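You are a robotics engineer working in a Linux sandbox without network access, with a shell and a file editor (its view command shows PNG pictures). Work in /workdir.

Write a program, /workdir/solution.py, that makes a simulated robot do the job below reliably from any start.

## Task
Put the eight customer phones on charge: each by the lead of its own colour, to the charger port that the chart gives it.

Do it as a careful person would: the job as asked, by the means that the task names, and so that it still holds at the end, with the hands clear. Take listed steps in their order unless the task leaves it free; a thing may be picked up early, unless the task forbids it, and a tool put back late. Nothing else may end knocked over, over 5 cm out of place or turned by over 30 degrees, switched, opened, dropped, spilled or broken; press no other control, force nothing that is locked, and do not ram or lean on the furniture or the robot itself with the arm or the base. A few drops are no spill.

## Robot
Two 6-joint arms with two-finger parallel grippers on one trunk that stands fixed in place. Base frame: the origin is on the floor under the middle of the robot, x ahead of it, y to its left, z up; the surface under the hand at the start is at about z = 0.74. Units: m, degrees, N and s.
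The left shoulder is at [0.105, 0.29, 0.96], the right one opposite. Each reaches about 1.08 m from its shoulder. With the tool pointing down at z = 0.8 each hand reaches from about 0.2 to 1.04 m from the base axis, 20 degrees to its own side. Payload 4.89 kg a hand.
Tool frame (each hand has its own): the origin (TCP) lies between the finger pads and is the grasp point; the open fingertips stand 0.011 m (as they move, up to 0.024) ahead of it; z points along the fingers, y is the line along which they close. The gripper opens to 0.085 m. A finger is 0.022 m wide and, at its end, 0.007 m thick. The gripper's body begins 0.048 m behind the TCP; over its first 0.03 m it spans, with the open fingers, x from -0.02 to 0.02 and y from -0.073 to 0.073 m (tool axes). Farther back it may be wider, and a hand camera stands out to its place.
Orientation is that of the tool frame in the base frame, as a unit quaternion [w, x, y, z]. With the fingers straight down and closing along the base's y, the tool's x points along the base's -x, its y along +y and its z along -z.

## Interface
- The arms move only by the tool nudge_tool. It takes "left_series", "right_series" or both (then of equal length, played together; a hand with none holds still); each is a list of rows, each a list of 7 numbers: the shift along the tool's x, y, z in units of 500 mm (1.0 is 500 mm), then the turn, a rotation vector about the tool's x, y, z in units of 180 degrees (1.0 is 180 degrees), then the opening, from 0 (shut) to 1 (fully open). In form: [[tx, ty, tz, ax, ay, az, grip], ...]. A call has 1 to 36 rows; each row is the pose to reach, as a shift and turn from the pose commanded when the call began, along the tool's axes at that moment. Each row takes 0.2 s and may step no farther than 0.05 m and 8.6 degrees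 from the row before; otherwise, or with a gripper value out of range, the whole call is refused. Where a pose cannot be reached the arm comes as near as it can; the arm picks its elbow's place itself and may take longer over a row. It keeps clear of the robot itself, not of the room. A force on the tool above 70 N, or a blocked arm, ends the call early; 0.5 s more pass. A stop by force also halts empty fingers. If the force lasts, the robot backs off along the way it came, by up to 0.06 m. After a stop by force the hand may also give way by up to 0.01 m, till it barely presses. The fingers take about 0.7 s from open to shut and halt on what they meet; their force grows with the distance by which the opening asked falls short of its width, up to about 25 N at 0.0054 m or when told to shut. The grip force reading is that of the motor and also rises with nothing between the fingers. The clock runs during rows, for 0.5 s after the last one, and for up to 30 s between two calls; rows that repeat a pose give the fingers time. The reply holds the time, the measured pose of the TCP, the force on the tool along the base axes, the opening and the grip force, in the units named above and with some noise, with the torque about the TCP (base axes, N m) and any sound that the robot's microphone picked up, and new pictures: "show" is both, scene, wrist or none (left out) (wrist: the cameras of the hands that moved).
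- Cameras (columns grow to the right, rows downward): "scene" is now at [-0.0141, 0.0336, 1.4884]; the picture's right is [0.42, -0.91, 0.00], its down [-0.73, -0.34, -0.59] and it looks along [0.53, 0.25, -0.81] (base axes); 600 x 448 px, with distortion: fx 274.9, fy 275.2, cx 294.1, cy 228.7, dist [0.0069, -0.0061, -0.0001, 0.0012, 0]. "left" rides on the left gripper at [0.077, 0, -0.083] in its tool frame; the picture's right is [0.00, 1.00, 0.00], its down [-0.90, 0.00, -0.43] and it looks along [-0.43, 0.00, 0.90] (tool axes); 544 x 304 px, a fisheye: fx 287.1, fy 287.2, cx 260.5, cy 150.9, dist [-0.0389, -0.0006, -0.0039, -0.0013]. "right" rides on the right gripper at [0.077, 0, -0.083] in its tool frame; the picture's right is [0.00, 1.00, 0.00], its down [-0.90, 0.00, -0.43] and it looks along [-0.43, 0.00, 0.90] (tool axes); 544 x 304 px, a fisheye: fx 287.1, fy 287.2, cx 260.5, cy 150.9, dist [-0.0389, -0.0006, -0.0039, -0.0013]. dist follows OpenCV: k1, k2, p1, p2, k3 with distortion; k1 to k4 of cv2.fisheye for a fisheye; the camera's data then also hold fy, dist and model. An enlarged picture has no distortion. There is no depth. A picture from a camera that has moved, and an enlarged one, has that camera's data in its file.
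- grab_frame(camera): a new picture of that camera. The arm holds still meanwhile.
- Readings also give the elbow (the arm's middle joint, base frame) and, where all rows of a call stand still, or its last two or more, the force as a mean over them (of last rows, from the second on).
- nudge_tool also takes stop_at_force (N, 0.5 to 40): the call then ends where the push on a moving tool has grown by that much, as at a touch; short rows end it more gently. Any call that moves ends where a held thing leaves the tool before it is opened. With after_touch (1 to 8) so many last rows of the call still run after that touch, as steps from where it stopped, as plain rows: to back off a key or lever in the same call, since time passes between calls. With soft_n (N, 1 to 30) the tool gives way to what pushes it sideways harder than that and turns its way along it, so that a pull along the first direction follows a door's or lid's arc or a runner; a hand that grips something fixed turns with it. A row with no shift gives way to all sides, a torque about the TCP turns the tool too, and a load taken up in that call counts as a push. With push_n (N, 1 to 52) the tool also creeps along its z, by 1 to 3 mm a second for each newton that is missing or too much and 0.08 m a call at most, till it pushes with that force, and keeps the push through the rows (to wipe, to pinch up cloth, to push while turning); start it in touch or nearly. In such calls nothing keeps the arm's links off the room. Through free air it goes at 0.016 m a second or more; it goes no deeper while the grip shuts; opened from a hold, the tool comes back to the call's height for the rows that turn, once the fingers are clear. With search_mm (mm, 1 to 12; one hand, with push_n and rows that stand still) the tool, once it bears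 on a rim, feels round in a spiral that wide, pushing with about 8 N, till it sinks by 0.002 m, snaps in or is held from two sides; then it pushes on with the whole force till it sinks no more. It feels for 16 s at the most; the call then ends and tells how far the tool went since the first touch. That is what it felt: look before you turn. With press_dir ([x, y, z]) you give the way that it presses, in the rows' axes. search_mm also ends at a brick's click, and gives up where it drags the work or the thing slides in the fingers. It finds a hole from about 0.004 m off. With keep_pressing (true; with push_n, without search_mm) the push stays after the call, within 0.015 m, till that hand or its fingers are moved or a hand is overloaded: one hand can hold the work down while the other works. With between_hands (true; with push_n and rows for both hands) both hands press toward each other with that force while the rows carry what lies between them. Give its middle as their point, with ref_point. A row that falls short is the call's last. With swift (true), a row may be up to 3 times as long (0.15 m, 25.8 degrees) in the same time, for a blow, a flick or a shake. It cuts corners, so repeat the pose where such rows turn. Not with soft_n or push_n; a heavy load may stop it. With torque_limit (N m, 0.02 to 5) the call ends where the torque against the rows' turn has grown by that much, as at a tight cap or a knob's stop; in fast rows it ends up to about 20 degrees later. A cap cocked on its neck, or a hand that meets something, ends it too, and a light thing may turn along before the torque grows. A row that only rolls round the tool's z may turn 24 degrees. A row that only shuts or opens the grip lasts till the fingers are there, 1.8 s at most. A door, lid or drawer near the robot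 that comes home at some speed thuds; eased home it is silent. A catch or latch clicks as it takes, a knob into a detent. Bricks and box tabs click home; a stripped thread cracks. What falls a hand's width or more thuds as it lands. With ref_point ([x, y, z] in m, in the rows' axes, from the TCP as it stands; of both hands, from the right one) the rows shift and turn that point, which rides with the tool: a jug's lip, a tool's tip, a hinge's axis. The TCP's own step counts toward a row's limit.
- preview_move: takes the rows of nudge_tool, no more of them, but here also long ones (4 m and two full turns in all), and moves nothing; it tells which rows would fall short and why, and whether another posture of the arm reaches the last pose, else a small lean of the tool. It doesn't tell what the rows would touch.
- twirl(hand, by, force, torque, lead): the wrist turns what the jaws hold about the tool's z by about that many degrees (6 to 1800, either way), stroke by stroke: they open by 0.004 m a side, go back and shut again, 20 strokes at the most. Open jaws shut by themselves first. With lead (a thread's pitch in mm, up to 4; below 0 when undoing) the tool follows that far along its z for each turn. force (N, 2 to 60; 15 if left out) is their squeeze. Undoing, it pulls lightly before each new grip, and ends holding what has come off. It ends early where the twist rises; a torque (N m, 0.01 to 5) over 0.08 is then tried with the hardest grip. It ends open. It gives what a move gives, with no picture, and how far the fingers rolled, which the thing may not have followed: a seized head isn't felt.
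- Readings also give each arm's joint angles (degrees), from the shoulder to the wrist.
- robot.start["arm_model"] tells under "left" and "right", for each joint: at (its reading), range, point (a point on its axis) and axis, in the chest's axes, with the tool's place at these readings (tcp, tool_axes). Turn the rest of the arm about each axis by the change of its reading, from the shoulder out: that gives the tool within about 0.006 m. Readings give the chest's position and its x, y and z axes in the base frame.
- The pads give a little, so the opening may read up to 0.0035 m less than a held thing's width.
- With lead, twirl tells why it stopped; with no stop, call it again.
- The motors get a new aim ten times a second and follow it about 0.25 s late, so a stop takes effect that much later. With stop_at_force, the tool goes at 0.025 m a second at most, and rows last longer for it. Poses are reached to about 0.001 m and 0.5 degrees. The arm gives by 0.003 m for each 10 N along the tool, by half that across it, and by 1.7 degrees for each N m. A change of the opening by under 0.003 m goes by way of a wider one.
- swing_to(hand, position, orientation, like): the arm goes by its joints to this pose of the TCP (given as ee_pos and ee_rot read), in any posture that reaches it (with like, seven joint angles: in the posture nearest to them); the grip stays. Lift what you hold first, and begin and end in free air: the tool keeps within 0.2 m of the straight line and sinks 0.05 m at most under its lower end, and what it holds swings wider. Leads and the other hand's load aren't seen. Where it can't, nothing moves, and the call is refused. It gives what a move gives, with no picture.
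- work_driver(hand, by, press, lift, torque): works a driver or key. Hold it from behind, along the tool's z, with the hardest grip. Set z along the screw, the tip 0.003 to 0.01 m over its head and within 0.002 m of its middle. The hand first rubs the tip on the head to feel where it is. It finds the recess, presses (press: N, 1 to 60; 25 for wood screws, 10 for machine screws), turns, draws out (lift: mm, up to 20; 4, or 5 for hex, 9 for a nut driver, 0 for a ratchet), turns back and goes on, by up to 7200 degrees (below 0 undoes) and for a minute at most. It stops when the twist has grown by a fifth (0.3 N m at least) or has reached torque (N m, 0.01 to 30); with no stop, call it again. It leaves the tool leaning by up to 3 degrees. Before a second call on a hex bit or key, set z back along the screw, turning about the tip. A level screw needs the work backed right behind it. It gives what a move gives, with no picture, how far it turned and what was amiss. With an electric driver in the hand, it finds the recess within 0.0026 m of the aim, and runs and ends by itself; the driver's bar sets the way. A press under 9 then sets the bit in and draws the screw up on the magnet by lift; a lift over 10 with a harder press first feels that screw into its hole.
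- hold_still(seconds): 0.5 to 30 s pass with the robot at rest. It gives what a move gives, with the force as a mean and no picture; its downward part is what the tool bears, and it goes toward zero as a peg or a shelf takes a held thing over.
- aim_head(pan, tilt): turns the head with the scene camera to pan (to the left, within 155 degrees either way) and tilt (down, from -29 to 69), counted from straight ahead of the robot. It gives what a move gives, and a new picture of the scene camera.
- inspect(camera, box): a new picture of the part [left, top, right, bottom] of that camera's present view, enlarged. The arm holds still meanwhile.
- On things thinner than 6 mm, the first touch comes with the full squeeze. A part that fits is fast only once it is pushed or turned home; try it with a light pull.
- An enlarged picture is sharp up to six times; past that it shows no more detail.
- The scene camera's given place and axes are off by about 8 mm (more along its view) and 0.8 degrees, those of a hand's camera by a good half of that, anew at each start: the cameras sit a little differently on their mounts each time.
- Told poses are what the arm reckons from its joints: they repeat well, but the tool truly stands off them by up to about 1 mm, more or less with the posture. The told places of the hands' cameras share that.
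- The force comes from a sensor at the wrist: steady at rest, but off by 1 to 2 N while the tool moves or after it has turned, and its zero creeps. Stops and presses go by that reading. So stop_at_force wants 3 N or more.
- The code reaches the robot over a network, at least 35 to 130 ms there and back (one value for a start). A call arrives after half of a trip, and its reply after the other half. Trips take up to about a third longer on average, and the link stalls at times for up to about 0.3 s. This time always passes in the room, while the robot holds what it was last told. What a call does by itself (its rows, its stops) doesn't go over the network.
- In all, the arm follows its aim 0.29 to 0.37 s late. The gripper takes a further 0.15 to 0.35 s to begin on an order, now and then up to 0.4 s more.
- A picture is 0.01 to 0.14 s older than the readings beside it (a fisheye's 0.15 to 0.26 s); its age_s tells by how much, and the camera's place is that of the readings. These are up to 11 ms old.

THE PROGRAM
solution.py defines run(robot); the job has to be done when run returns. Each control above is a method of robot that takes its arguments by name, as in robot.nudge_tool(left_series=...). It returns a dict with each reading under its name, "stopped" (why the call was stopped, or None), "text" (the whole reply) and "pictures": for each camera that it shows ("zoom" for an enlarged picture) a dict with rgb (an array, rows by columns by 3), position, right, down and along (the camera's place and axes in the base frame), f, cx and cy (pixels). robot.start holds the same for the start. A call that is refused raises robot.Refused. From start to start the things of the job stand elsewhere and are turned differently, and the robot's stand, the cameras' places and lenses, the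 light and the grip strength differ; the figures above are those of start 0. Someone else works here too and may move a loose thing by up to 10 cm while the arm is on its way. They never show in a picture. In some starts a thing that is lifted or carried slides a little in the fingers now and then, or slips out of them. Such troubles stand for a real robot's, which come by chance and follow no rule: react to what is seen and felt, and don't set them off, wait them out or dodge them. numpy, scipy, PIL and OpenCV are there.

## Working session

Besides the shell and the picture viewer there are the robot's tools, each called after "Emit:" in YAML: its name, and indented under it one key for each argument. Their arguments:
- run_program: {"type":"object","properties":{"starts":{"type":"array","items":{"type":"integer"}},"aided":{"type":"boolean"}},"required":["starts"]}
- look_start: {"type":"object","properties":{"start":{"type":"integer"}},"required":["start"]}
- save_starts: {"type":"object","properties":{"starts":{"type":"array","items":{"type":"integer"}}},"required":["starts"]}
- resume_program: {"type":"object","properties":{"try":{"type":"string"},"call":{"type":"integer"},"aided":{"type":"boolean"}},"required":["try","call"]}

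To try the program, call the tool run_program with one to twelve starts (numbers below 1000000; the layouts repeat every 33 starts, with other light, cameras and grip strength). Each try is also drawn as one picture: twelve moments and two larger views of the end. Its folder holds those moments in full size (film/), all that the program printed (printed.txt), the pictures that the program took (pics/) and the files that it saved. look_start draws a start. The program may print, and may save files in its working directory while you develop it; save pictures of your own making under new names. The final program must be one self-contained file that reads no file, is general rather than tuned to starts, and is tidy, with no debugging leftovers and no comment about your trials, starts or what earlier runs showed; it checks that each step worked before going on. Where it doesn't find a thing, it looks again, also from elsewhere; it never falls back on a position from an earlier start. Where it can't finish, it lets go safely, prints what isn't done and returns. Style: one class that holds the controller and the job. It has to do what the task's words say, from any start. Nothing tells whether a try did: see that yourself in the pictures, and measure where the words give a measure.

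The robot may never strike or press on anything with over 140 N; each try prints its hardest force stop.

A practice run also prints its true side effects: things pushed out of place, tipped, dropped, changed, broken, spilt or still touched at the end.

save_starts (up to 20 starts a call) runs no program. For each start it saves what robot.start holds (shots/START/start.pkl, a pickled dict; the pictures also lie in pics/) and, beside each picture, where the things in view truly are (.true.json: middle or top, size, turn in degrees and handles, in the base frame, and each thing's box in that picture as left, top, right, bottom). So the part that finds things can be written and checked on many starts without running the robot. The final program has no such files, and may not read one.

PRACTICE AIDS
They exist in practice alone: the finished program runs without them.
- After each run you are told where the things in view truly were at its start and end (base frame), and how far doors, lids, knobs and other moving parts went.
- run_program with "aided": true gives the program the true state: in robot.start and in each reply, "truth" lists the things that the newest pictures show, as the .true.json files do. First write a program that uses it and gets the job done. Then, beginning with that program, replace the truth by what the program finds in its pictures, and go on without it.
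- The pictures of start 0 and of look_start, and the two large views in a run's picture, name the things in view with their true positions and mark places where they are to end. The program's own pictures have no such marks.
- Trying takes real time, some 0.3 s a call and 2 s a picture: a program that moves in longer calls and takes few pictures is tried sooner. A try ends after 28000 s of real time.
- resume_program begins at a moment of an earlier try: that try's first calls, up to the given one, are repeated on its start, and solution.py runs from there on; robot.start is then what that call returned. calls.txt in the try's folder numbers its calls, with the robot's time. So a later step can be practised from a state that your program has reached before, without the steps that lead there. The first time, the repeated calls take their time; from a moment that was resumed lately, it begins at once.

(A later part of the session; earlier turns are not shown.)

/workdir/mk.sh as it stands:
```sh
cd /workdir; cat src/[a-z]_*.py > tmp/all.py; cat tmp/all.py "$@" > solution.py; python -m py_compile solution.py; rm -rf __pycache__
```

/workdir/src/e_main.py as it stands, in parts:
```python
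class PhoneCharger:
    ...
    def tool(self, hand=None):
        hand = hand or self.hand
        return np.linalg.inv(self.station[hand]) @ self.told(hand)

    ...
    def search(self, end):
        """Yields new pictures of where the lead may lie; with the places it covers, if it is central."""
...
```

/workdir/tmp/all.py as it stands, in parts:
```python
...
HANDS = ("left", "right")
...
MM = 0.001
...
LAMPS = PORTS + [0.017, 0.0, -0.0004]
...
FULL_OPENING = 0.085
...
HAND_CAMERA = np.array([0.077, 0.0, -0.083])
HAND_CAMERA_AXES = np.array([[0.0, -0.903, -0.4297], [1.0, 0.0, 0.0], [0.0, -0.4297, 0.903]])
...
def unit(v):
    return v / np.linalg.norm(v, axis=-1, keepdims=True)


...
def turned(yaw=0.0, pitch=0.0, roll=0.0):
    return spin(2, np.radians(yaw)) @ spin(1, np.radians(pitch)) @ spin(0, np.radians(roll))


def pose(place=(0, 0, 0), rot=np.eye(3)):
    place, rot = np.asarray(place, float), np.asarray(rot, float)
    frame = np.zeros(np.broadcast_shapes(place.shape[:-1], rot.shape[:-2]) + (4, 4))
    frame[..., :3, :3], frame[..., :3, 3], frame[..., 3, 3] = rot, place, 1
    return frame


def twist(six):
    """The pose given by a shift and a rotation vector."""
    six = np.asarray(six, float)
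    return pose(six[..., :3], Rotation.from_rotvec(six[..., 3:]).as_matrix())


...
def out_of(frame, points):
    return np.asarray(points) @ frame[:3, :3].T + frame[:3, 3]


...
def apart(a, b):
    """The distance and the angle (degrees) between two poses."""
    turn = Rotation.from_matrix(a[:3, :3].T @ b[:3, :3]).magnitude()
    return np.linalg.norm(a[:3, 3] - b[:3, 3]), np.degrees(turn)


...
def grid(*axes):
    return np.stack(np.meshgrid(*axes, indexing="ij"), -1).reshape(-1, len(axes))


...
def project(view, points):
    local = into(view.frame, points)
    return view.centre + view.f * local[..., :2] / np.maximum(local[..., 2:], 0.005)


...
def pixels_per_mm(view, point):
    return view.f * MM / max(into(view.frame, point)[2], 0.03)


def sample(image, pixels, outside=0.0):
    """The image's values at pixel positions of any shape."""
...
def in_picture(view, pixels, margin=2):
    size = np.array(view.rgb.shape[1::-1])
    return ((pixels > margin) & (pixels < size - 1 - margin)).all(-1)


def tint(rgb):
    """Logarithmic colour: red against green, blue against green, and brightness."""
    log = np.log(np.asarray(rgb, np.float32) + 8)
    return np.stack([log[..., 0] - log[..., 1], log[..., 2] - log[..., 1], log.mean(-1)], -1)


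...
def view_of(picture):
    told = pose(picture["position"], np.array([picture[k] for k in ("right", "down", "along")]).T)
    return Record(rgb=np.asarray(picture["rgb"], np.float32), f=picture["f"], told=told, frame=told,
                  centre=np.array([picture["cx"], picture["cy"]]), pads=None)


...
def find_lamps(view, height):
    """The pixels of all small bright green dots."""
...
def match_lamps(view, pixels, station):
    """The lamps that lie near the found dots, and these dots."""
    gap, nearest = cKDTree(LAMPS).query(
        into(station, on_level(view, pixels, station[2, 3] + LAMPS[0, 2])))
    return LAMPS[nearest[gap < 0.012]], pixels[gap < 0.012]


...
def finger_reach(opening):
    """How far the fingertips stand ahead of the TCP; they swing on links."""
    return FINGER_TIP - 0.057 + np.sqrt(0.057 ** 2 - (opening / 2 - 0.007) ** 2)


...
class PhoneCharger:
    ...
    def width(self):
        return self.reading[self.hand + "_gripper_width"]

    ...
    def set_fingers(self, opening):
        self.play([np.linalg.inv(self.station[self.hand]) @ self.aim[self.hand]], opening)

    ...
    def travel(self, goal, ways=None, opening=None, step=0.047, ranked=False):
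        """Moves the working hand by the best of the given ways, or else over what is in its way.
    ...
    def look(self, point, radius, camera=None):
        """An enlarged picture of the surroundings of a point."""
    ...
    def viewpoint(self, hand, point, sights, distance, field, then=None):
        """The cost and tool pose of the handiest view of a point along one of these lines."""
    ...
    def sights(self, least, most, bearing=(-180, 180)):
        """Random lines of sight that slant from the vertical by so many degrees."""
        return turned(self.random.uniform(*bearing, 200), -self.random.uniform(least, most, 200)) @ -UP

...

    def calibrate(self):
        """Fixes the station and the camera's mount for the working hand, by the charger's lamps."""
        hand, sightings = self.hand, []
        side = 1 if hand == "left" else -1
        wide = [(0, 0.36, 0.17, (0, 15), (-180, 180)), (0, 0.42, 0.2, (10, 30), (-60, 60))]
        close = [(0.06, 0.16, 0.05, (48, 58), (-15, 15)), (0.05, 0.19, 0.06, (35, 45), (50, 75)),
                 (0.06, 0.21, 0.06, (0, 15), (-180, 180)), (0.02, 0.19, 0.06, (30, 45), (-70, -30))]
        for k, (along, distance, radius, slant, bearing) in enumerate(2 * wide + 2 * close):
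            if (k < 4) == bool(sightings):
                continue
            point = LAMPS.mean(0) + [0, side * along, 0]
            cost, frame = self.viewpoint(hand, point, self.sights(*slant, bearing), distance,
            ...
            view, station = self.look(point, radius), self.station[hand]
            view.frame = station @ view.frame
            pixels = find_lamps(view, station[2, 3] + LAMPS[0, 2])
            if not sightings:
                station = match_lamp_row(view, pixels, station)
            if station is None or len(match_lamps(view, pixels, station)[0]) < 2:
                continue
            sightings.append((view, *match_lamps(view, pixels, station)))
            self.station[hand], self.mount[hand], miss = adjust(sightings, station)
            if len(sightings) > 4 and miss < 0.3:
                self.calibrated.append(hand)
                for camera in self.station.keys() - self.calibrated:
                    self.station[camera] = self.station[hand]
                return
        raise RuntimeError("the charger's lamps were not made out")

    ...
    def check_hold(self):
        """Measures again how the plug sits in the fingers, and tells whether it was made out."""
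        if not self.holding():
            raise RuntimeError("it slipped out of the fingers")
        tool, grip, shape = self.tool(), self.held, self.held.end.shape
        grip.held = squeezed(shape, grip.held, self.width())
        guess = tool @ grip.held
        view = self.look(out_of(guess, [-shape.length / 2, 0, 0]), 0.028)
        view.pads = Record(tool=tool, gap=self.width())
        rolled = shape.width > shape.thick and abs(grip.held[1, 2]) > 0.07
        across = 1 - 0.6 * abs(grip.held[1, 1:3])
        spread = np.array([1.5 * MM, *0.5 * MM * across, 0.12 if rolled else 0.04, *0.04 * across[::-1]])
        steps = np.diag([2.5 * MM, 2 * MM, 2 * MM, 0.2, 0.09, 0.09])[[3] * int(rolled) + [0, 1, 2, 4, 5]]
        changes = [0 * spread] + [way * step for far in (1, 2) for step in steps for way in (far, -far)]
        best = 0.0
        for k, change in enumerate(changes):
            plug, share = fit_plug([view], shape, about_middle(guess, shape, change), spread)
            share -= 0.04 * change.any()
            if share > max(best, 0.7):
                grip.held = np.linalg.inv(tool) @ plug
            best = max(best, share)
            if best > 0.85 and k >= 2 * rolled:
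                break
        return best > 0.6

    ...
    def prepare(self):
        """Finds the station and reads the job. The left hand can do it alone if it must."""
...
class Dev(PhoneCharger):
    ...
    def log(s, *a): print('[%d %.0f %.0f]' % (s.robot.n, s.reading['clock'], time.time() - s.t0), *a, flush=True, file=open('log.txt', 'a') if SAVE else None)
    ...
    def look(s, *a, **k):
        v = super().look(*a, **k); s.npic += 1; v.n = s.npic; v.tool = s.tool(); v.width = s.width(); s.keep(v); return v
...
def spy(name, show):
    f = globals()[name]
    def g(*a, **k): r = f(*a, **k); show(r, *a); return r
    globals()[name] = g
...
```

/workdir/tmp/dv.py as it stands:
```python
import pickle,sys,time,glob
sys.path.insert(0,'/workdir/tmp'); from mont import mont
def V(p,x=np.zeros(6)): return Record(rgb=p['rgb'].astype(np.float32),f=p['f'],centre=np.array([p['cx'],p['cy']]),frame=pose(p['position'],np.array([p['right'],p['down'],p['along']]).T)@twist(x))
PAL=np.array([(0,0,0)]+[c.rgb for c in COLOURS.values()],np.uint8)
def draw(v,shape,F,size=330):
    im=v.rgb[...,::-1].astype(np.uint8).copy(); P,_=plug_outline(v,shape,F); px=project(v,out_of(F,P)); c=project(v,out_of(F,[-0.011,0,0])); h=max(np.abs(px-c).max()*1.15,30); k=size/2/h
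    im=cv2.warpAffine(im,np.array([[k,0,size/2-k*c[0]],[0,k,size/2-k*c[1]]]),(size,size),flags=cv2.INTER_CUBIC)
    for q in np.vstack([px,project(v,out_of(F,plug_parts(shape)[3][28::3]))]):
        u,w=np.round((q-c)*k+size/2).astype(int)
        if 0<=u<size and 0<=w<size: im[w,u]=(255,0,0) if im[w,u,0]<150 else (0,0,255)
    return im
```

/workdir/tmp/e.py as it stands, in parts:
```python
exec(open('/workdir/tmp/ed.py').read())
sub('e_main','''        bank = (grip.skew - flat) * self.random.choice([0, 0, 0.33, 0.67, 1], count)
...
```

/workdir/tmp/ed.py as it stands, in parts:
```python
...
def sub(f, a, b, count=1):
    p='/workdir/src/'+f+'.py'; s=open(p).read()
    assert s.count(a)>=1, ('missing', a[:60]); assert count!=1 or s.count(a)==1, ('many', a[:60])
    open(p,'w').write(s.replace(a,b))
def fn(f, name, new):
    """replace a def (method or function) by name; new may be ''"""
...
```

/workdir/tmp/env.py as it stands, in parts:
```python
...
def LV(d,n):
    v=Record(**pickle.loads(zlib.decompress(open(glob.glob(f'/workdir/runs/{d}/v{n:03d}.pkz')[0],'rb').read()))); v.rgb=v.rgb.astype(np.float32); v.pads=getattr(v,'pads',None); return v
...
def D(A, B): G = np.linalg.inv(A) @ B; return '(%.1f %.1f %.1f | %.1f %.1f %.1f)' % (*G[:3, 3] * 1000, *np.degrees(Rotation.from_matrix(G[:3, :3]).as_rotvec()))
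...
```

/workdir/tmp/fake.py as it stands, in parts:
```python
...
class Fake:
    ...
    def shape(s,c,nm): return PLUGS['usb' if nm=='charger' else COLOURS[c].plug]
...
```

View /workdir/tmp/a.png

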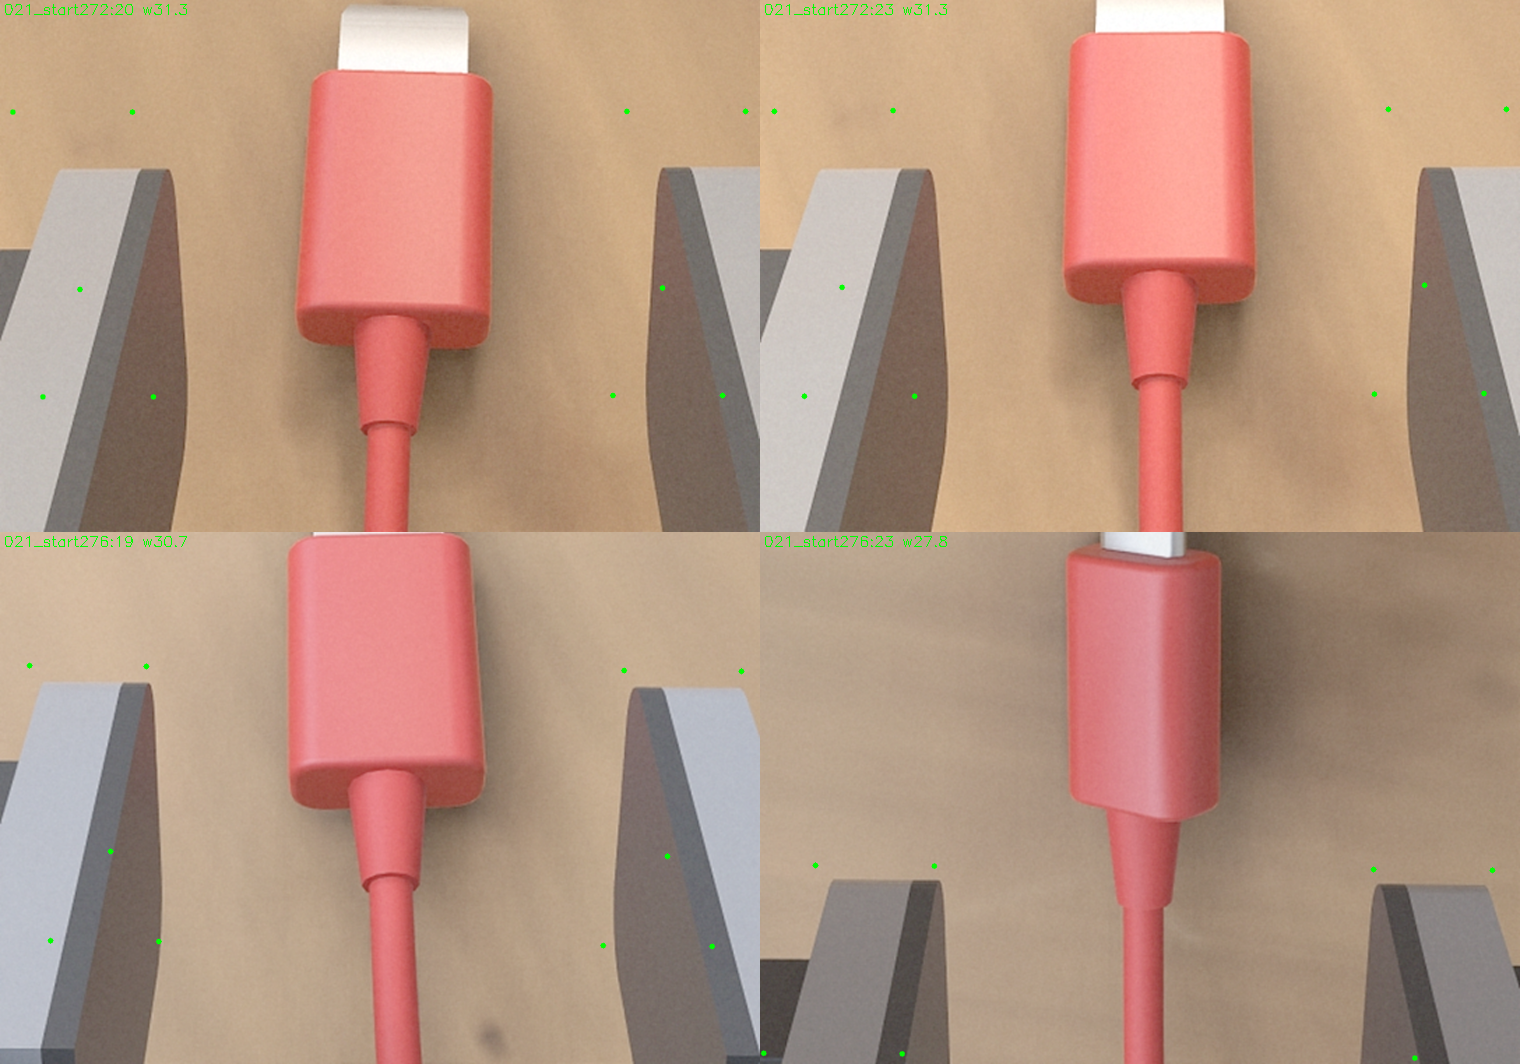

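```bash
cd /workdir; cat > tmp/fing.py <<'EOF'
def fingertip(side, opening):
    """The middle of the end of a finger's pad, in the tool's frame."""
    return np.array([0, side * opening / 2, finger_reach(opening)])


FINGER_EDGES = MM * np.array([
    [(10.55, 0.5, -1.4), (10.55, 6, -1.4)], [(-8, 0, 0), (8, 0, 0)], [(-11, 0, -3), (-11, 0, -12)],
    [(11, 1.9, -3), (11, 1.9, -18)], [(11, 7.1, -3), (11, 7.1, -18)]])


def spot_fingertip(view, tool, side, opening, edges=None):
    tip = fingertip(side, opening)
    per_mm = pixels_per_mm(view, out_of(tool, tip))
    shifts = grid(*[np.arange(-6, 6.01, 0.1) * per_mm] * 2)
    tints, score = tint(cv2.GaussianBlur(view.rgb, (0, 0), 0.12 * per_mm)), 0
    for first, last in project(view, out_of(tool, tip + FINGER_EDGES * [1, side, 1])):
        line = shifts[:, None] + np.linspace(first, last, 12)
        across = 0.2 * per_mm * unit(last - first)[::-1] * [1, -1]
        steps = (sample(tints, line + across) - sample(tints, line - across)) * in_picture(view, line, 5)[..., None]
        score += np.linalg.norm(steps.mean(1), axis=-1) ** 0.5
    best = score > 0.95 * score.max()
    return project(view, out_of(tool, tip)) + shifts[best].mean(0), shifts[best].mean(0) / per_mm, score.max(), score[np.linalg.norm(shifts - shifts[best].mean(0), axis=1) > per_mm].max()
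EOF
cat > tmp/f2.py <<'EOF'
exec(open('tmp/env.py').read()); exec(open('tmp/fing.py').read())
out={}
for d in sorted(glob.glob('runs/01[578]_*')+glob.glob('runs/021_*')):
    d=d[5:]; L=open(f'runs/{d}/log.txt').read()
    ns=[int(m) for m in re.findall(r'measured \[(?:\d+, )*(\d+)\][^\n]*\n[^\n]*GRIP charger left',L)]
    R=[]
    for n in ns[:3]:
        v=LV(d,n); r=[spot_fingertip(v,v.tool,s,v.width) for s in(-1,1)]; R.append((n,r))
    out[d]=R
    print(d[:3],d[9:],*['%s%s%.1f/%.1f'%(r[0][1].round(1),r[1][1].round(1),*min([x[2:] for x in r],key=lambda x:x[0]/x[1])) for n,r in R[:2]])
pickle.dump(out,open('tmp/fingers.pkl','wb'))
EOF
python tmp/f2.py | sed 's/\[ */[/g; s/  */ /g; s/0\././g'
```

```text
015 132 [.4 .4][.1 .5]1.9/1.2 [1.6 .7][1. .6]2.3/2.1
015 137 [.9 -.9][.6 -1.3]2.5/2.2 [.8 -.4][.4 -.9]2.8/2.7
015 138 [.6 .4][-.3 .5]2.4/2.3 [-.5 .6][-.8 .5]2.8/2.6
015 140 [.1 .4][-.9 .3]2.2/2.0 [.1 -.5][-.2 -.6]2.5/2.3
015 148 [.5 .1][-. .1]2.4/1.8 [-.3 -.6][-.7 -.4]2.4/2.2
015 154 [-.1 1.3][-.5 .8]2.4/2.2 [-.1 .5][-.3 .4]2.6/2.5
015 156 [.5 .4][.2 .2]2.7/2.1 [.7 .7][.6 .7]2.7/2.5
015 157 [1. 1.3][.5 1.2]2.0/1.4 [1. .8][.5 .6]2.3/2.0
015 160 [-.1 -. ][-.1 -.1]2.7/2.3 [.9 .1][.5 .1]2.5/1.9
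015 162 [.1 .3][.1 .2]2.4/2.0 [.8 .2][.7 .1]2.5/2.0
015 163 [.4 -.7][. -.9]2.2/1.7 [.6 -.3][.3 -.4]2.5/2.2
015 164 [.4 .1][-.1 .3]2.5/2.4 [. .1][-.3 .5]2.6/2.5
017 166 [.8 -.1][.5 -.1]2.3/1.9 [.4 .4][.4 .3]2.6/2.4
017 169 [.5 .6][.1 .2]1.9/1.6 [.7 .9][.4 .8]2.7/2.4
017 172 [1. .3][.5 .3]2.4/1.8 [-.3 .3][-.4 .4]2.5/2.3
017 175 [.4 .8][-.3 .7]2.0/1.4 [-.2 .6][-.4 .4]2.5/2.3
017 176 [.4 .5][-.4 .6]1.9/1.3 [-.2 .4][-.6 .6]1.9/1.6
017 177 [-.6 .3][-1.2 .4]2.3/2.2 [-.2 .4][-.6 1. ]2.6/2.4
017 179 [1.2 .2][.5 .2]2.4/2.1 [1.1 .2][1. .1]2.6/2.4
017 183 [1.3 1.8][.7 .4]2.2/2.2 [.8 2.7][.6 .3]2.5/2.4
017 192 [.5 . ][-. .1]2.6/2.4 [-.1 -. ][-.2 .9]2.5/2.5
017 193 [.1 .3][-.6 .5]2.4/2.1 [.4 .3][-.3 .5]2.3/2.1
017 196 [1.3 2.4][.7 2.4]2.3/1.8 [. 1.5][-.4 1.7]2.3/2.2
017 223 [-.3 .8][-.3 .8]2.1/1.4 [.2 1.2][. 1.1]2.4/2.0
018 183 [-.6 .3][-1.2 .5]2.0/1.4 [.3 2.5][.1 .4]2.5/2.4
018 223 [-.9 .2][-.8 .4]2.5/1.8 [-.2 .1][-.6 .2]2.6/2.4
018 233 [.8 .3][.4 .2]2.6/2.1 [-. .4][-.3 .9]2.6/2.4
018 234 [-.1 -.4][-.5 -.2]2.2/1.7 [.2 .2][.2 .3]2.5/2.1
018 240 [1.1 .7][.1 .2]2.4/2.0 [-.6 .6][-.9 .4]2.0/1.9
018 244 [-.1 .8][-.7 .9]2.5/2.2 [-.2 .3][-.6 .3]2.9/2.7
018 246 [-1.2 .8][-1.6 1. ]1.9/1.7 [-1.2 1.1][-1.7 1.3]2.1/1.9
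018 248 [.7 -.7][.1 -.7]2.1/1.8 [.7 -.4][.3 -.5]2.6/2.5
018 251 [-. -.5][-.4 -.2]2.4/1.9 [-1. -.8][-1.7 -.5]2.6/2.3
018 252 [.9 -.1][. -.1]2.3/2.1 [.9 -. ][.4 . ]2.4/2.2
018 257 [.9 .6][.4 .8]2.0/1.5 [1. -.1][.8 -. ]2.1/1.9
018 260 [.5 -.2][-.1 -.4]2.5/2.1 [.8 .2][.1 .1]2.4/2.0
021 233 [1. .4][.4 .4]2.4/2.1 [. .7][-.4 .8]2.8/2.4
021 257 [.6 .9][. 1.2]2.1/1.7 [.5 .4][.2 .5]2.2/1.8
021 264 [-.9 1.5][-1.2 1.4]2.8/2.6 [.5 1.2][-.1 1.2]1.5/1.3
021 265 [1. .1][.4 -.1]2.7/2.1 [.2 -. ][-.1 -.3]2.4/2.0
021 268 [.7 .5][.1 .5]2.2/1.6 [1.2 .3][.4 .1]2.2/2.0
021 269 [.8 1. ][.3 1. ]2.4/2.2 [.6 1.6][.5 .8]2.6/2.5
021 270 [.9 2.1][.7 1.9]2.3/2.0 [1.2 2.5][1. 2.1]2.8/2.4
021 271 [. .1][-.6 -. ]2.6/2.3 [-.2 .2][-.5 .1]3.0/2.7
021 272 [3.2 4.6][2.8 2.5]2.0/1.8 [2.6 4.5][2.1 2.7]2.2/2.1
021 274 [.3 .1][-.4 . ]2.2/1.8 [.3 . ][. -.1]3.0/2.8
021 276 [.2 -. ][-.1 -.1]2.7/2.4 [.4 .1][.4 . ]2.9/2.6
021 282 [-.1 -.2][-.7 -.1]2.3/2.0 [-.7 .2][-.7 .6]2.8/2.6
```

```bash
cd /workdir; grep -n "def view_of" -A12 src/*.py | cut -d- -f3-; cat > tmp/f3.py <<'EOF'
exec(open('tmp/env.py').read())
for d in sys.argv[1:]:
    L=open(f'runs/{d}/log.txt').read()
    ns=[int(m) for m in re.findall(r'measured \[(?:\d+, )*(\d+)\][^\n]*\n[^\n]*GRIP charger left',L)][:3]
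    hs=[int(m) for m in re.findall(r'hold v(\d+)',L)][:6]
    for n in [9,10,11,12,13]+ns+hs:
        v=LV(d,n); print(n,D(v.tool@pose(HAND_CAMERA,HAND_CAMERA_AXES),v.frame))
EOF
python tmp/f3.py 021_start272 015_start132; cat $(ls runs/021_start272/pics/*zoom.json | sed -n 13p)
```

```text
src/b_vis.py:75:def view_of(picture):
    told = pose(picture["position"], np.array([picture[k] for k in ("right", "down", "along")]).T)
    return Record(rgb=np.asarray(picture["rgb"], np.float32), f=picture["f"], told=told, frame=told,
                  centre=np.array([picture["cx"], picture["cy"]]), pads=None)


def name_colours(view, points, slack):
    """Which of the eight colours is at each of eight points, and the worst mismatch."""
    wanted = tint([colour.rgb for colour in COLOURS.values()])
    tints = tint(cv2.GaussianBlur(view.rgb, (0, 0), 1.0))
    steps = np.linspace(-slack, slack, 21) / MM * pixels_per_mm(view, points.mean(0))
    answers = []
    for seen in sample(tints, project(view, points) + grid(steps, steps)[:, None]):
9 (0.1 0.1 0.1 | -0.1 -0.1 -0.1)
10 (-0.2 0.6 0.2 | 0.1 0.3 0.0)
11 (-0.7 4.7 2.1 | -0.1 0.3 0.0)
12 (1.7 4.3 3.3 | 0.0 0.2 0.3)
13 (1.9 4.6 3.4 | -0.1 0.3 0.1)
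18 (3.1 8.2 3.4 | 0.4 0.6 0.0)
23 (2.8 8.4 3.3 | 0.4 0.5 0.1)
76 (3.0 8.3 2.9 | 0.5 0.5 -0.0)
24 (2.7 8.9 2.9 | 0.4 0.5 0.0)
39 (3.2 8.2 3.0 | 0.5 0.4 -0.1)
42 (3.3 8.2 2.8 | 0.5 0.4 -0.0)
54 (2.8 8.4 3.2 | 0.4 0.5 0.1)
57 (2.8 8.2 3.1 | 0.4 0.4 -0.0)
65 (2.9 8.4 3.1 | 0.4 0.6 -0.0)
9 (0.5 -0.1 -0.0 | 0.0 0.2 0.1)
10 (1.5 3.1 -0.6 | -0.1 0.5 -0.0)
11 (3.2 3.5 -1.2 | 0.2 0.3 -0.2)
12 (3.3 3.9 -0.8 | 0.4 0.4 0.1)
13 (3.7 3.4 -0.6 | 0.4 0.3 0.2)
24 (3.1 3.5 -0.7 | 0.4 0.2 0.2)
27 (3.8 3.7 -0.5 | 0.4 0.4 0.2)
44 (3.1 3.6 -0.5 | 0.2 0.4 0.1)
28 (3.5 2.8 -0.9 | 0.4 0.2 0.2)
32 (3.1 3.6 -0.2 | 0.3 0.3 0.2)
36 (2.9 3.7 -1.1 | 0.4 0.4 0.1)
47 (3.0 3.3 -0.7 | 0.4 0.4 0.2)
54 (3.3 3.9 -0.4 | 0.3 0.2 0.2)
58 (3.2 3.6 -1.0 | 0.3 0.3 0.2)
{"position": [0.6266, 0.4103, 0.9565], "right": [-0.1811, 0.9144, -0.362], "down": [0.8611, 0.3253, 0.3909], "along": [0.4751, -0.2409, -0.8463], "f": 723.4, "cx": 467.3, "cy": 441.0, "age_s": 0.214}
```

```bash
cd /workdir; cat > tmp/f3.py <<'EOF'
exec(open('tmp/env.py').read())
CAM=pose(HAND_CAMERA,HAND_CAMERA_AXES)
for d in sys.argv[1:]:
    L=open(f'runs/{d}/log.txt').read()
    a=[float(x) for x in re.search(r'calibrated left \([^)]*\) \(([^)]*)\)',L).group(1).replace('|','').split()]
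    M=twist(np.r_[np.array(a[:3])/1000,np.radians(a[3:])]); R=[]
    for m in re.finditer(r'\[\d+ (\d+) \d+\] +mv l [^\n]* err \[([^]]*)\][^\n]*\n[^\n]*(?:hold v(\d+)|measured \[(?:\d+, )*(\d+)\])',L):
        n=int(m.group(3) or m.group(4)); v=LV(d,n); T=v.frame@np.linalg.inv(M)@np.linalg.inv(CAM)
        R.append([*map(float,m.group(2).split()),*(T-v.tool)[:3,3]*1000,*(np.linalg.inv(v.tool)@T)[:3,3]*1000,bool(m.group(3))])
    R=np.array(R); print(d,len(R),'err sd',R[:,:3].std(0).round(2),'diff sd',R[:,3:6].std(0).round(2),'later err sd',(R[:,:3]+R[:,3:6]).std(0).round(2),'tool mean',R[:,6:9].mean(0).round(2),'hold sd',R[R[:,9]>0,6:9].std(0).round(2),'max',abs(R[R[:,9]>0,6:9]).max(0).round(1))
EOF
python tmp/f3.py 021_start272 015_start132 018_start246 021_start268 021_start276 021_start270
```

```text
021_start272 67 err sd [0.46 0.49 0.56] diff sd [0.25 0.2  0.26] later err sd [0.49 0.52 0.59] tool mean [-0.26 -0.25 -0.1 ] hold sd [0.28 0.17 0.2 ] max [0.7 0.6 0.6]
015_start132 55 err sd [0.36 0.54 0.48] diff sd [0.25 0.28 0.29] later err sd [0.41 0.59 0.43] tool mean [-0.23  0.05 -0.11] hold sd [0.32 0.18 0.24] max [0.8 0.5 0.6]
018_start246 55 err sd [0.57 0.48 0.57] diff sd [0.18 0.21 0.22] later err sd [0.54 0.53 0.54] tool mean [-0.35  0.13  0.02] hold sd [0.19 0.29 0.14] max [0.7 0.6 0.4]
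021_start268 54 err sd [0.52 0.5  0.52] diff sd [0.2  0.22 0.21] later err sd [0.53 0.54 0.56] tool mean [-0.26  0.09 -0.08] hold sd [0.21 0.28 0.17] max [0.7 0.6 0.4]
021_start276 43 err sd [0.44 0.65 0.47] diff sd [0.21 0.24 0.2 ] later err sd [0.44 0.65 0.53] tool mean [-0.37  0.01 -0.1 ] hold sd [0.15 0.2  0.19] max [0.6 0.5 0.4]
021_start270 71 err sd [0.44 0.41 0.43] diff sd [0.22 0.22 0.24] later err sd [0.44 0.43 0.43] tool mean [-0.21  0.06 -0.17] hold sd [0.21 0.25 0.28] max [0.5 0.6 0.7]
```

```bash
cd /workdir; cat > tmp/f4.py <<'EOF'
exec(open('tmp/env.py').read())
CAM=pose(HAND_CAMERA,HAND_CAMERA_AXES); R=[]
for d in sorted(glob.glob('runs/01[2-8]_*')+glob.glob('runs/021_*')):
    for n in range(3,12):
        try: v=LV(d[5:],n)
        except: continue
        G=np.linalg.inv(v.tool)@v.frame
        if apart(G,CAM)[0]<1.2e-3: R.append(G)
R=np.array(R); print(len(R)); print(R.mean(0).round(5)); print(R.std(0).round(5))
EOF
python tmp/f4.py; grep -n "HAND_CAMERA" src/*.py
```

```text
323
[[-0.00011 -0.9027  -0.43027  0.07692]
 [ 0.99999  0.00007 -0.00041  0.00002]
 [ 0.0004  -0.43028  0.90269 -0.08313]
 [ 0.       0.       0.       1.     ]]
[[0.00145 0.00068 0.00143 0.00039]
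 [0.00004 0.00147 0.00285 0.00038]
 [0.00287 0.00143 0.00068 0.00033]
 [0.      0.      0.      0.     ]]
src/a_geom.py:89:HAND_CAMERA = np.array([0.077, 0.0, -0.083])
src/a_geom.py:90:HAND_CAMERA_AXES = np.array([[0.0, -0.903, -0.4297], [1.0, 0.0, 0.0], [0.0, -0.4297, 0.903]])
src/e_main.py:243:            eye = self.told(camera) @ pose(HAND_CAMERA, HAND_CAMERA_AXES)
src/e_main.py:275:        frames = pose(point - distance * sights - rots @ HAND_CAMERA, rots)[seen]
src/e_main.py:492:                across = np.cross(middle - out_of(hover, HAND_CAMERA), plug[:3, 0])
```

```bash
cd /workdir; cat > tmp/f4.py <<'EOF'
exec(open('tmp/env.py').read())
CAM=pose(HAND_CAMERA,HAND_CAMERA_AXES); R=[]
for f in glob.glob('shots/*/start.pkl'):
    s=pickle.load(open(f,'rb'))
    for h in HANDS:
        w,x,y,z=s[h+'_ee_rot']; T=pose(s[h+'_ee_pos'],Rotation.from_quat([x,y,z,w]).as_matrix()); R.append(np.linalg.inv(T)@view_of(s['pictures'][h]).told)
R=np.array(R); print(len(R)); print(R.mean(0).round(5)); print(R.std(0).round(5)[:3]); R=[]
for d in sorted(glob.glob('runs/01[2-8]_*')+glob.glob('runs/021_*')):
    prev=False
    for n in range(3,12):
        try: v=LV(d[5:],n)
        except: continue
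        G=np.linalg.inv(v.tool)@v.frame; ok=apart(G,CAM)[0]<1.5e-3
        if ok and not prev and v.frame[2,3]>.3: R.append(G)
        prev=ok
R=np.array(R); print(len(R)); print(R.mean(0).round(5)); print(R.std(0).round(5)[:3])
EOF
python tmp/f4.py; head -c 1500 runs/021_start272/calls.txt
```

```text
66
[[-0.00019 -0.90279 -0.43007  0.07693]
 [ 1.      -0.00013 -0.00015  0.00002]
 [ 0.00008 -0.43007  0.90279 -0.08316]
 [ 0.       0.       0.       1.     ]]
[[0.00102 0.00047 0.00097 0.00051]
 [0.      0.00103 0.00102 0.00037]
 [0.00101 0.00097 0.00047 0.00032]]
149
[[-0.00008 -0.90263 -0.43041  0.07693]
 [ 0.99999 -0.00014  0.0001   0.00001]
 [-0.00016 -0.43042  0.90263 -0.08323]
 [ 0.       0.       0.       1.     ]]
[[0.001   0.00058 0.00123 0.00039]
 [0.00004 0.00108 0.00113 0.0004 ]
 [0.00119 0.00123 0.00058 0.0003 ]]
1 5.1 s nudge_tool
2 7.6 s nudge_tool
3 7.8 s inspect
4 7.9 s inspect
5 13.8 s nudge_tool
6 13.8 s inspect
7 17.2 s nudge_tool
8 17.3 s inspect
9 19.6 s nudge_tool
10 19.7 s inspect
11 22.6 s nudge_tool
12 22.7 s inspect
13 25.8 s nudge_tool
14 25.9 s inspect
15 29.9 s nudge_tool
16 29.9 s inspect
17 37.3 s nudge_tool
18 40.4 s nudge_tool
19 40.5 s inspect
20 42.8 s nudge_tool
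21 42.8 s inspect
22 44.8 s nudge_tool
23 44.8 s inspect
24 46.6 s nudge_tool
25 46.6 s inspect
26 48.4 s nudge_tool
27 48.4 s inspect
28 50.8 s nudge_tool
29 50.9 s inspect
30 52.9 s nudge_tool
31 53.0 s inspect
32 57.6 s nudge_tool
33 57.7 s inspect
34 60.1 s nudge_tool
35 60.1 s inspect
36 61.8 s nudge_tool
37 62.0 s inspect
38 63.8 s nudge_tool
39 65.3 s nudge_tool
40 66.5 s nudge_tool
41 68.2 s nudge_tool
42 74.4 s nudge_tool
43 80.5 s nudge_tool
44 81.5 s nudge_tool
45 82.8 s nudge_tool
46 84.0 s nudge_tool
47 89.4 s nudge_tool
48 89.4 s inspect
49 91.8 s nudge_tool
50 91.9 s inspect
51 94.5 s nudge_tool
52 94.6 s inspect
53 97.0 s nudge_tool
54 97.0 s inspect
55 98.5 s nudge_tool
56 98.5 s inspect
57 100.1 s nudge_tool
58 101.6 s nudge_tool
59 102.8 s nudge_tool
60 104.4 s nudge_tool
61 109.0 s nudge_tool
62 113.4 s nudge_tool
63 113.5 s inspect
64 115.6 s nudge_tool
65 118.3 s nudge_tool
66 119.6 s nudge_tool
67 123.3 s nudge_tool
68 125.0 s nudge_tool
69 126.2 s nudge_tool
70 127.6 s nudge_tool
71 130.3 s nudge_tool
72 130.3 s inspect
73 132.8 s nudge_tool
74 132.8 s inspect
75 134.2 s nudge_to
```

```bash
cd /workdir; cat > tmp/f5.py <<'EOF'
exec(open('tmp/env.py').read()); exec(open('tmp/fing.py').read())
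out=pickle.load(open('tmp/fingers.pkl','rb')); R=[]
for d,rs in out.items():
    for n,r in rs:
        if abs(r[0][1][1]-r[1][1][1])>.5: continue
        v=LV(d,n)
        for s,x in zip((-1,1),r):
            tip=fingertip(s,v.width); pm=pixels_per_mm(v,out_of(v.tool,tip)); T=tint(cv2.GaussianBlur(v.rgb,(0,0),.1*pm)); row=[]
            for a,b in project(v,out_of(v.tool,tip+FINGER_EDGES*[1,s,1]))+x[1]*pm:
                nrm=unit(b-a)[::-1]*[1,-1]*s; o=np.arange(-.9,.91,.03); line=np.linspace(a,b,20)+o[:,None,None]*pm*nrm; ok=in_picture(v,line,5).all(0)
                st=np.linalg.norm(((sample(T,line+.1*pm*nrm)-sample(T,line-.1*pm*nrm))[:,ok]).mean(1),axis=-1) if ok.sum()>4 else None
                row.append(np.nan if st is None else o[st.argmax()])
            R.append(row)
R=np.array(R); print(np.nanpercentile(R,[15,50,85],axis=0).round(2), np.isfinite(R).sum(0))
EOF
python tmp/f5.py; sed -n 86,125p src/a_geom.py
```

```text
[[ 0.03 -0.18  0.21 -0.12 -0.24]
 [ 0.06 -0.09  0.27 -0.06 -0.18]
 [ 0.15 -0.03  0.33  0.   -0.09]] [256 252  99 254 108]
FULL_OPENING = 0.085
FINGER_TIP, FINGER_HALF, FINGER_THICK = 0.0232, 0.011, 0.0075
SLOPES = (30, 35, 42, 50, 58, 65, 72, 79, 85, 90, 96, 102, 108, 113, 118, 125, 135)
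HAND_CAMERA = np.array([0.077, 0.0, -0.083])
HAND_CAMERA_AXES = np.array([[0.0, -0.903, -0.4297], [1.0, 0.0, 0.0], [0.0, -0.4297, 0.903]])
TRUNK = [(-0.3, 0.15, -0.5, 0.5, 0.0, 0.81), (-0.3, 0.09, -0.1, 0.1, 0.0, 1.6)]
PARKED = {"left": (0.38, 0.38, 1.38), "right": (0.42, -0.36, 1.2)}


# ---------------------------------------------------------------- geometry and kinematics

def unit(v):
    return v / np.linalg.norm(v, axis=-1, keepdims=True)


def bearing_of(v):
    return np.degrees(np.arctan2(v[1], v[0])) % 360


def spin(axis, angle):
    """Rotation matrices about a coordinate axis, by angles in radians."""
    angle = np.asarray(angle, float)
    i, j = (axis + 1) % 3, (axis + 2) % 3
    rot = np.zeros(angle.shape + (3, 3))
    rot[..., axis, axis] = 1
    rot[..., i, i] = rot[..., j, j] = np.cos(angle)
    rot[..., j, i] = np.sin(angle)
    rot[..., i, j] = -np.sin(angle)
    return rot


def turned(yaw=0.0, pitch=0.0, roll=0.0):
    return spin(2, np.radians(yaw)) @ spin(1, np.radians(pitch)) @ spin(0, np.radians(roll))


def pose(place=(0, 0, 0), rot=np.eye(3)):
    place, rot = np.asarray(place, float), np.asarray(rot, float)
    frame = np.zeros(np.broadcast_shapes(place.shape[:-1], rot.shape[:-2]) + (4, 4))
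    frame[..., :3, :3], frame[..., :3, 3], frame[..., 3, 3] = rot, place, 1
    return frame
```

```bash
cd /workdir; cat > tmp/e1.py <<'EOF'
exec(open('/workdir/tmp/ed.py').read())
sub('a_geom','''HAND_CAMERA = np.array([0.077, 0.0, -0.083])
HAND_CAMERA_AXES = np.array([[0.0, -0.903, -0.4297], [1.0, 0.0, 0.0], [0.0, -0.4297, 0.903]])
''','''# Straight edges of a finger that its hand's camera sees, from the middle of the pad's end.
FINGER_EDGES = MM * np.array([
    [(10.55, 0.5, -1.35), (10.55, 6, -1.35)], [(-8, -0.1, 0), (8, -0.1, 0)],
    [(-11, 0.25, -3), (-11, 0.25, -12)], [(11, 1.85, -3), (11, 1.85, -14)],
    [(11, 6.9, -3), (11, 6.9, -14)]])
HAND_CAMERA = np.array([[0.0, -0.9027, -0.4303, 0.0769], [1.0, 0.0, 0.0, 0.0],
                        [0.0, -0.4303, 0.9027, -0.0832], [0.0, 0.0, 0.0, 1.0]])
''')
sub('e_main','pose(HAND_CAMERA, HAND_CAMERA_AXES)','HAND_CAMERA')
sub('e_main','rots @ HAND_CAMERA,','rots @ HAND_CAMERA[:3, 3],')
sub('e_main','out_of(hover, HAND_CAMERA)','(hover @ HAND_CAMERA)[:3, 3]')
fn('b_vis','adjust','''def spot_fingertip(view, tip):
    """The pixel at which a fingertip, given in the tool's frame, is truly seen."""
    per_mm = pixels_per_mm(view, tip)
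    shifts = grid(*[np.arange(-6, 6.01, 0.1) * per_mm] * 2)
    tints, score = tint(cv2.GaussianBlur(view.rgb, (0, 0), 0.12 * per_mm)), 0
    for first, last in project(view, tip + FINGER_EDGES * [1, np.sign(tip[1]), 1]):
        lines = shifts[:, None] + np.linspace(first, last, 12)
        across = 0.2 * per_mm * unit(last - first)[::-1] * [1, -1]
        steps = sample(tints, lines + across) - sample(tints, lines - across)
        score += np.linalg.norm((steps * in_picture(view, lines, 5)[..., None]).mean(1), axis=1) ** 0.5
    return project(view, tip) + shifts[score.argmax()]


def adjust(sightings, fingers, station):
    """The station's pose and the camera's offset on its mount that best explain what it saw."""
    def solution(x):
        return station @ pose(x[:3] * MM, turned(x[3])), twist(x[4:] * np.repeat([0.003, 0.005], 3))

    def miss(view, frame, points, pixels):
        moved = Record(f=view.f, centre=view.centre, frame=frame)
        return (project(moved, points) - pixels).ravel() / pixels_per_mm(moved, points.mean(0))

    def misses(x):
        place, mount = solution(x)
        return np.concatenate([
            0.1 * x[4:],
            *(3 * miss(view, HAND_CAMERA @ mount, tip[None], pixel) for view, tip, pixel in fingers),
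            *(miss(view, view.told @ mount, out_of(place, lamps), pixels)
              for view, lamps, pixels in sightings)])

    fit = least_squares(misses, np.zeros(10), loss="soft_l1", f_scale=0.3)
    return *solution(fit.x), np.median(abs(fit.fun[6:]))
''')
sub('e_main','''            self.station[hand], self.mount[hand], miss = adjust(sightings, station)
''','''            fingers += self.fingertips() if len(sightings) > 2 else []
            self.station[hand], self.mount[hand], miss = adjust(sightings, fingers, station)
''')
sub('e_main','''    def calibrate(self):
        """Fixes the station and the camera's mount for the working hand, by the charger's lamps."""
        hand, sightings = self.hand, []
''','''    def fingertips(self):
        """For each finger: a picture, its tip in the tool's frame and the pixel that shows it."""
        found = []
        for side in (-1, 1):
            tip = np.array([0, side * self.width() / 2, finger_reach(self.width())])
            view = self.look(out_of(self.tool(), tip), 0.02)
            view.frame = HAND_CAMERA @ self.mount[self.hand]
            found.append((view, tip, spot_fingertip(view, tip)))
        return found

    def calibrate(self):
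        """Fixes the station and the working hand's camera, by the charger's lamps and the fingers."""
        hand, sightings, fingers = self.hand, [], []
''')
sub('e_main','''        view.pads = Record(tool=tool, gap=self.width())
''','''        view.frame = tool @ HAND_CAMERA @ self.mount[self.hand]
        view.pads = Record(tool=tool, gap=self.width())
''')
EOF
python tmp/e1.py; cat tmp/ed.py; grep -n "HAND_CAMERA" tmp/*.py | grep -v -e all.py -e '^tmp/f[0-9]' -e e1.py | cut -c1-120
cat > tmp/x3.py <<'EOF'
REC = []
spy('adjust', lambda r, si, fi, st: REC.append((JOB.hand, [(vars(v) | dict(rgb=None), a, b) for v, a, b in si], [(vars(v) | dict(rgb=None), a, b) for v, a, b in fi], r)))
def main(job):
    job.prepare(); extra = []
    old = job.effort; job.effort = lambda h, f, s=None: 0.15 * old(h, f, s) + job.random.random(f.shape[:-2])
    for k in range(9):
        point = LAMPS.mean(0) + [0, job.random.uniform(-.06, .06), 0]
        cost, frame = job.viewpoint('left', point, job.sights(10, 55, (-100, 100)), 0.22, (0.06, 0.2))
        try: job.travel(frame)
        except Exception as e: job.log(e); continue
        row = []
        for rep in range(2):
            view, st = job.look(point, 0.07), job.station['left']; view.frame = st @ view.frame
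            px = find_lamps(view, st[2, 3] + LAMPS[0, 2]); row.append((vars(view) | dict(rgb=None), *match_lamps(view, px, st)))
            if not rep: job.set_fingers(FULL_OPENING)
        extra.append(row)
    pickle.dump((REC, extra), open('cal.pkl', 'wb'))
EOF
sh mk.sh tmp/x3.py
```

```text
import re
def sub(f, a, b, count=1):
    p='/workdir/src/'+f+'.py'; s=open(p).read()
    assert s.count(a)>=1, ('missing', a[:60]); assert count!=1 or s.count(a)==1, ('many', a[:60])
    open(p,'w').write(s.replace(a,b))
def fn(f, name, new):
    """replace a def (method or function) by name; new may be ''"""
    p='/workdir/src/'+f+'.py'; L=open(p).read().split('\n')
    idx=[i for i,l in enumerate(L) if re.match(r'( {4})?def %s\('%name,l)]; assert len(idx)==1,(name,idx)
    i=idx[0]; ind=len(L[i])-len(L[i].lstrip()); k=i+1
    while k<len(L) and (not L[k].strip() or len(L[k])-len(L[k].lstrip())>ind): k+=1
    if new:
        while not L[k-1].strip(): k-=1
    L[i:k]=new.strip('\n').split('\n') if new else []
    open(p,'w').write('\n'.join(L))
tmp/fake.py:49:        s.pics+=1; L=s.lens[camera]; told=view_of(L).told if camera=='scene' else s.T[camera]@pose(HAND_C
```

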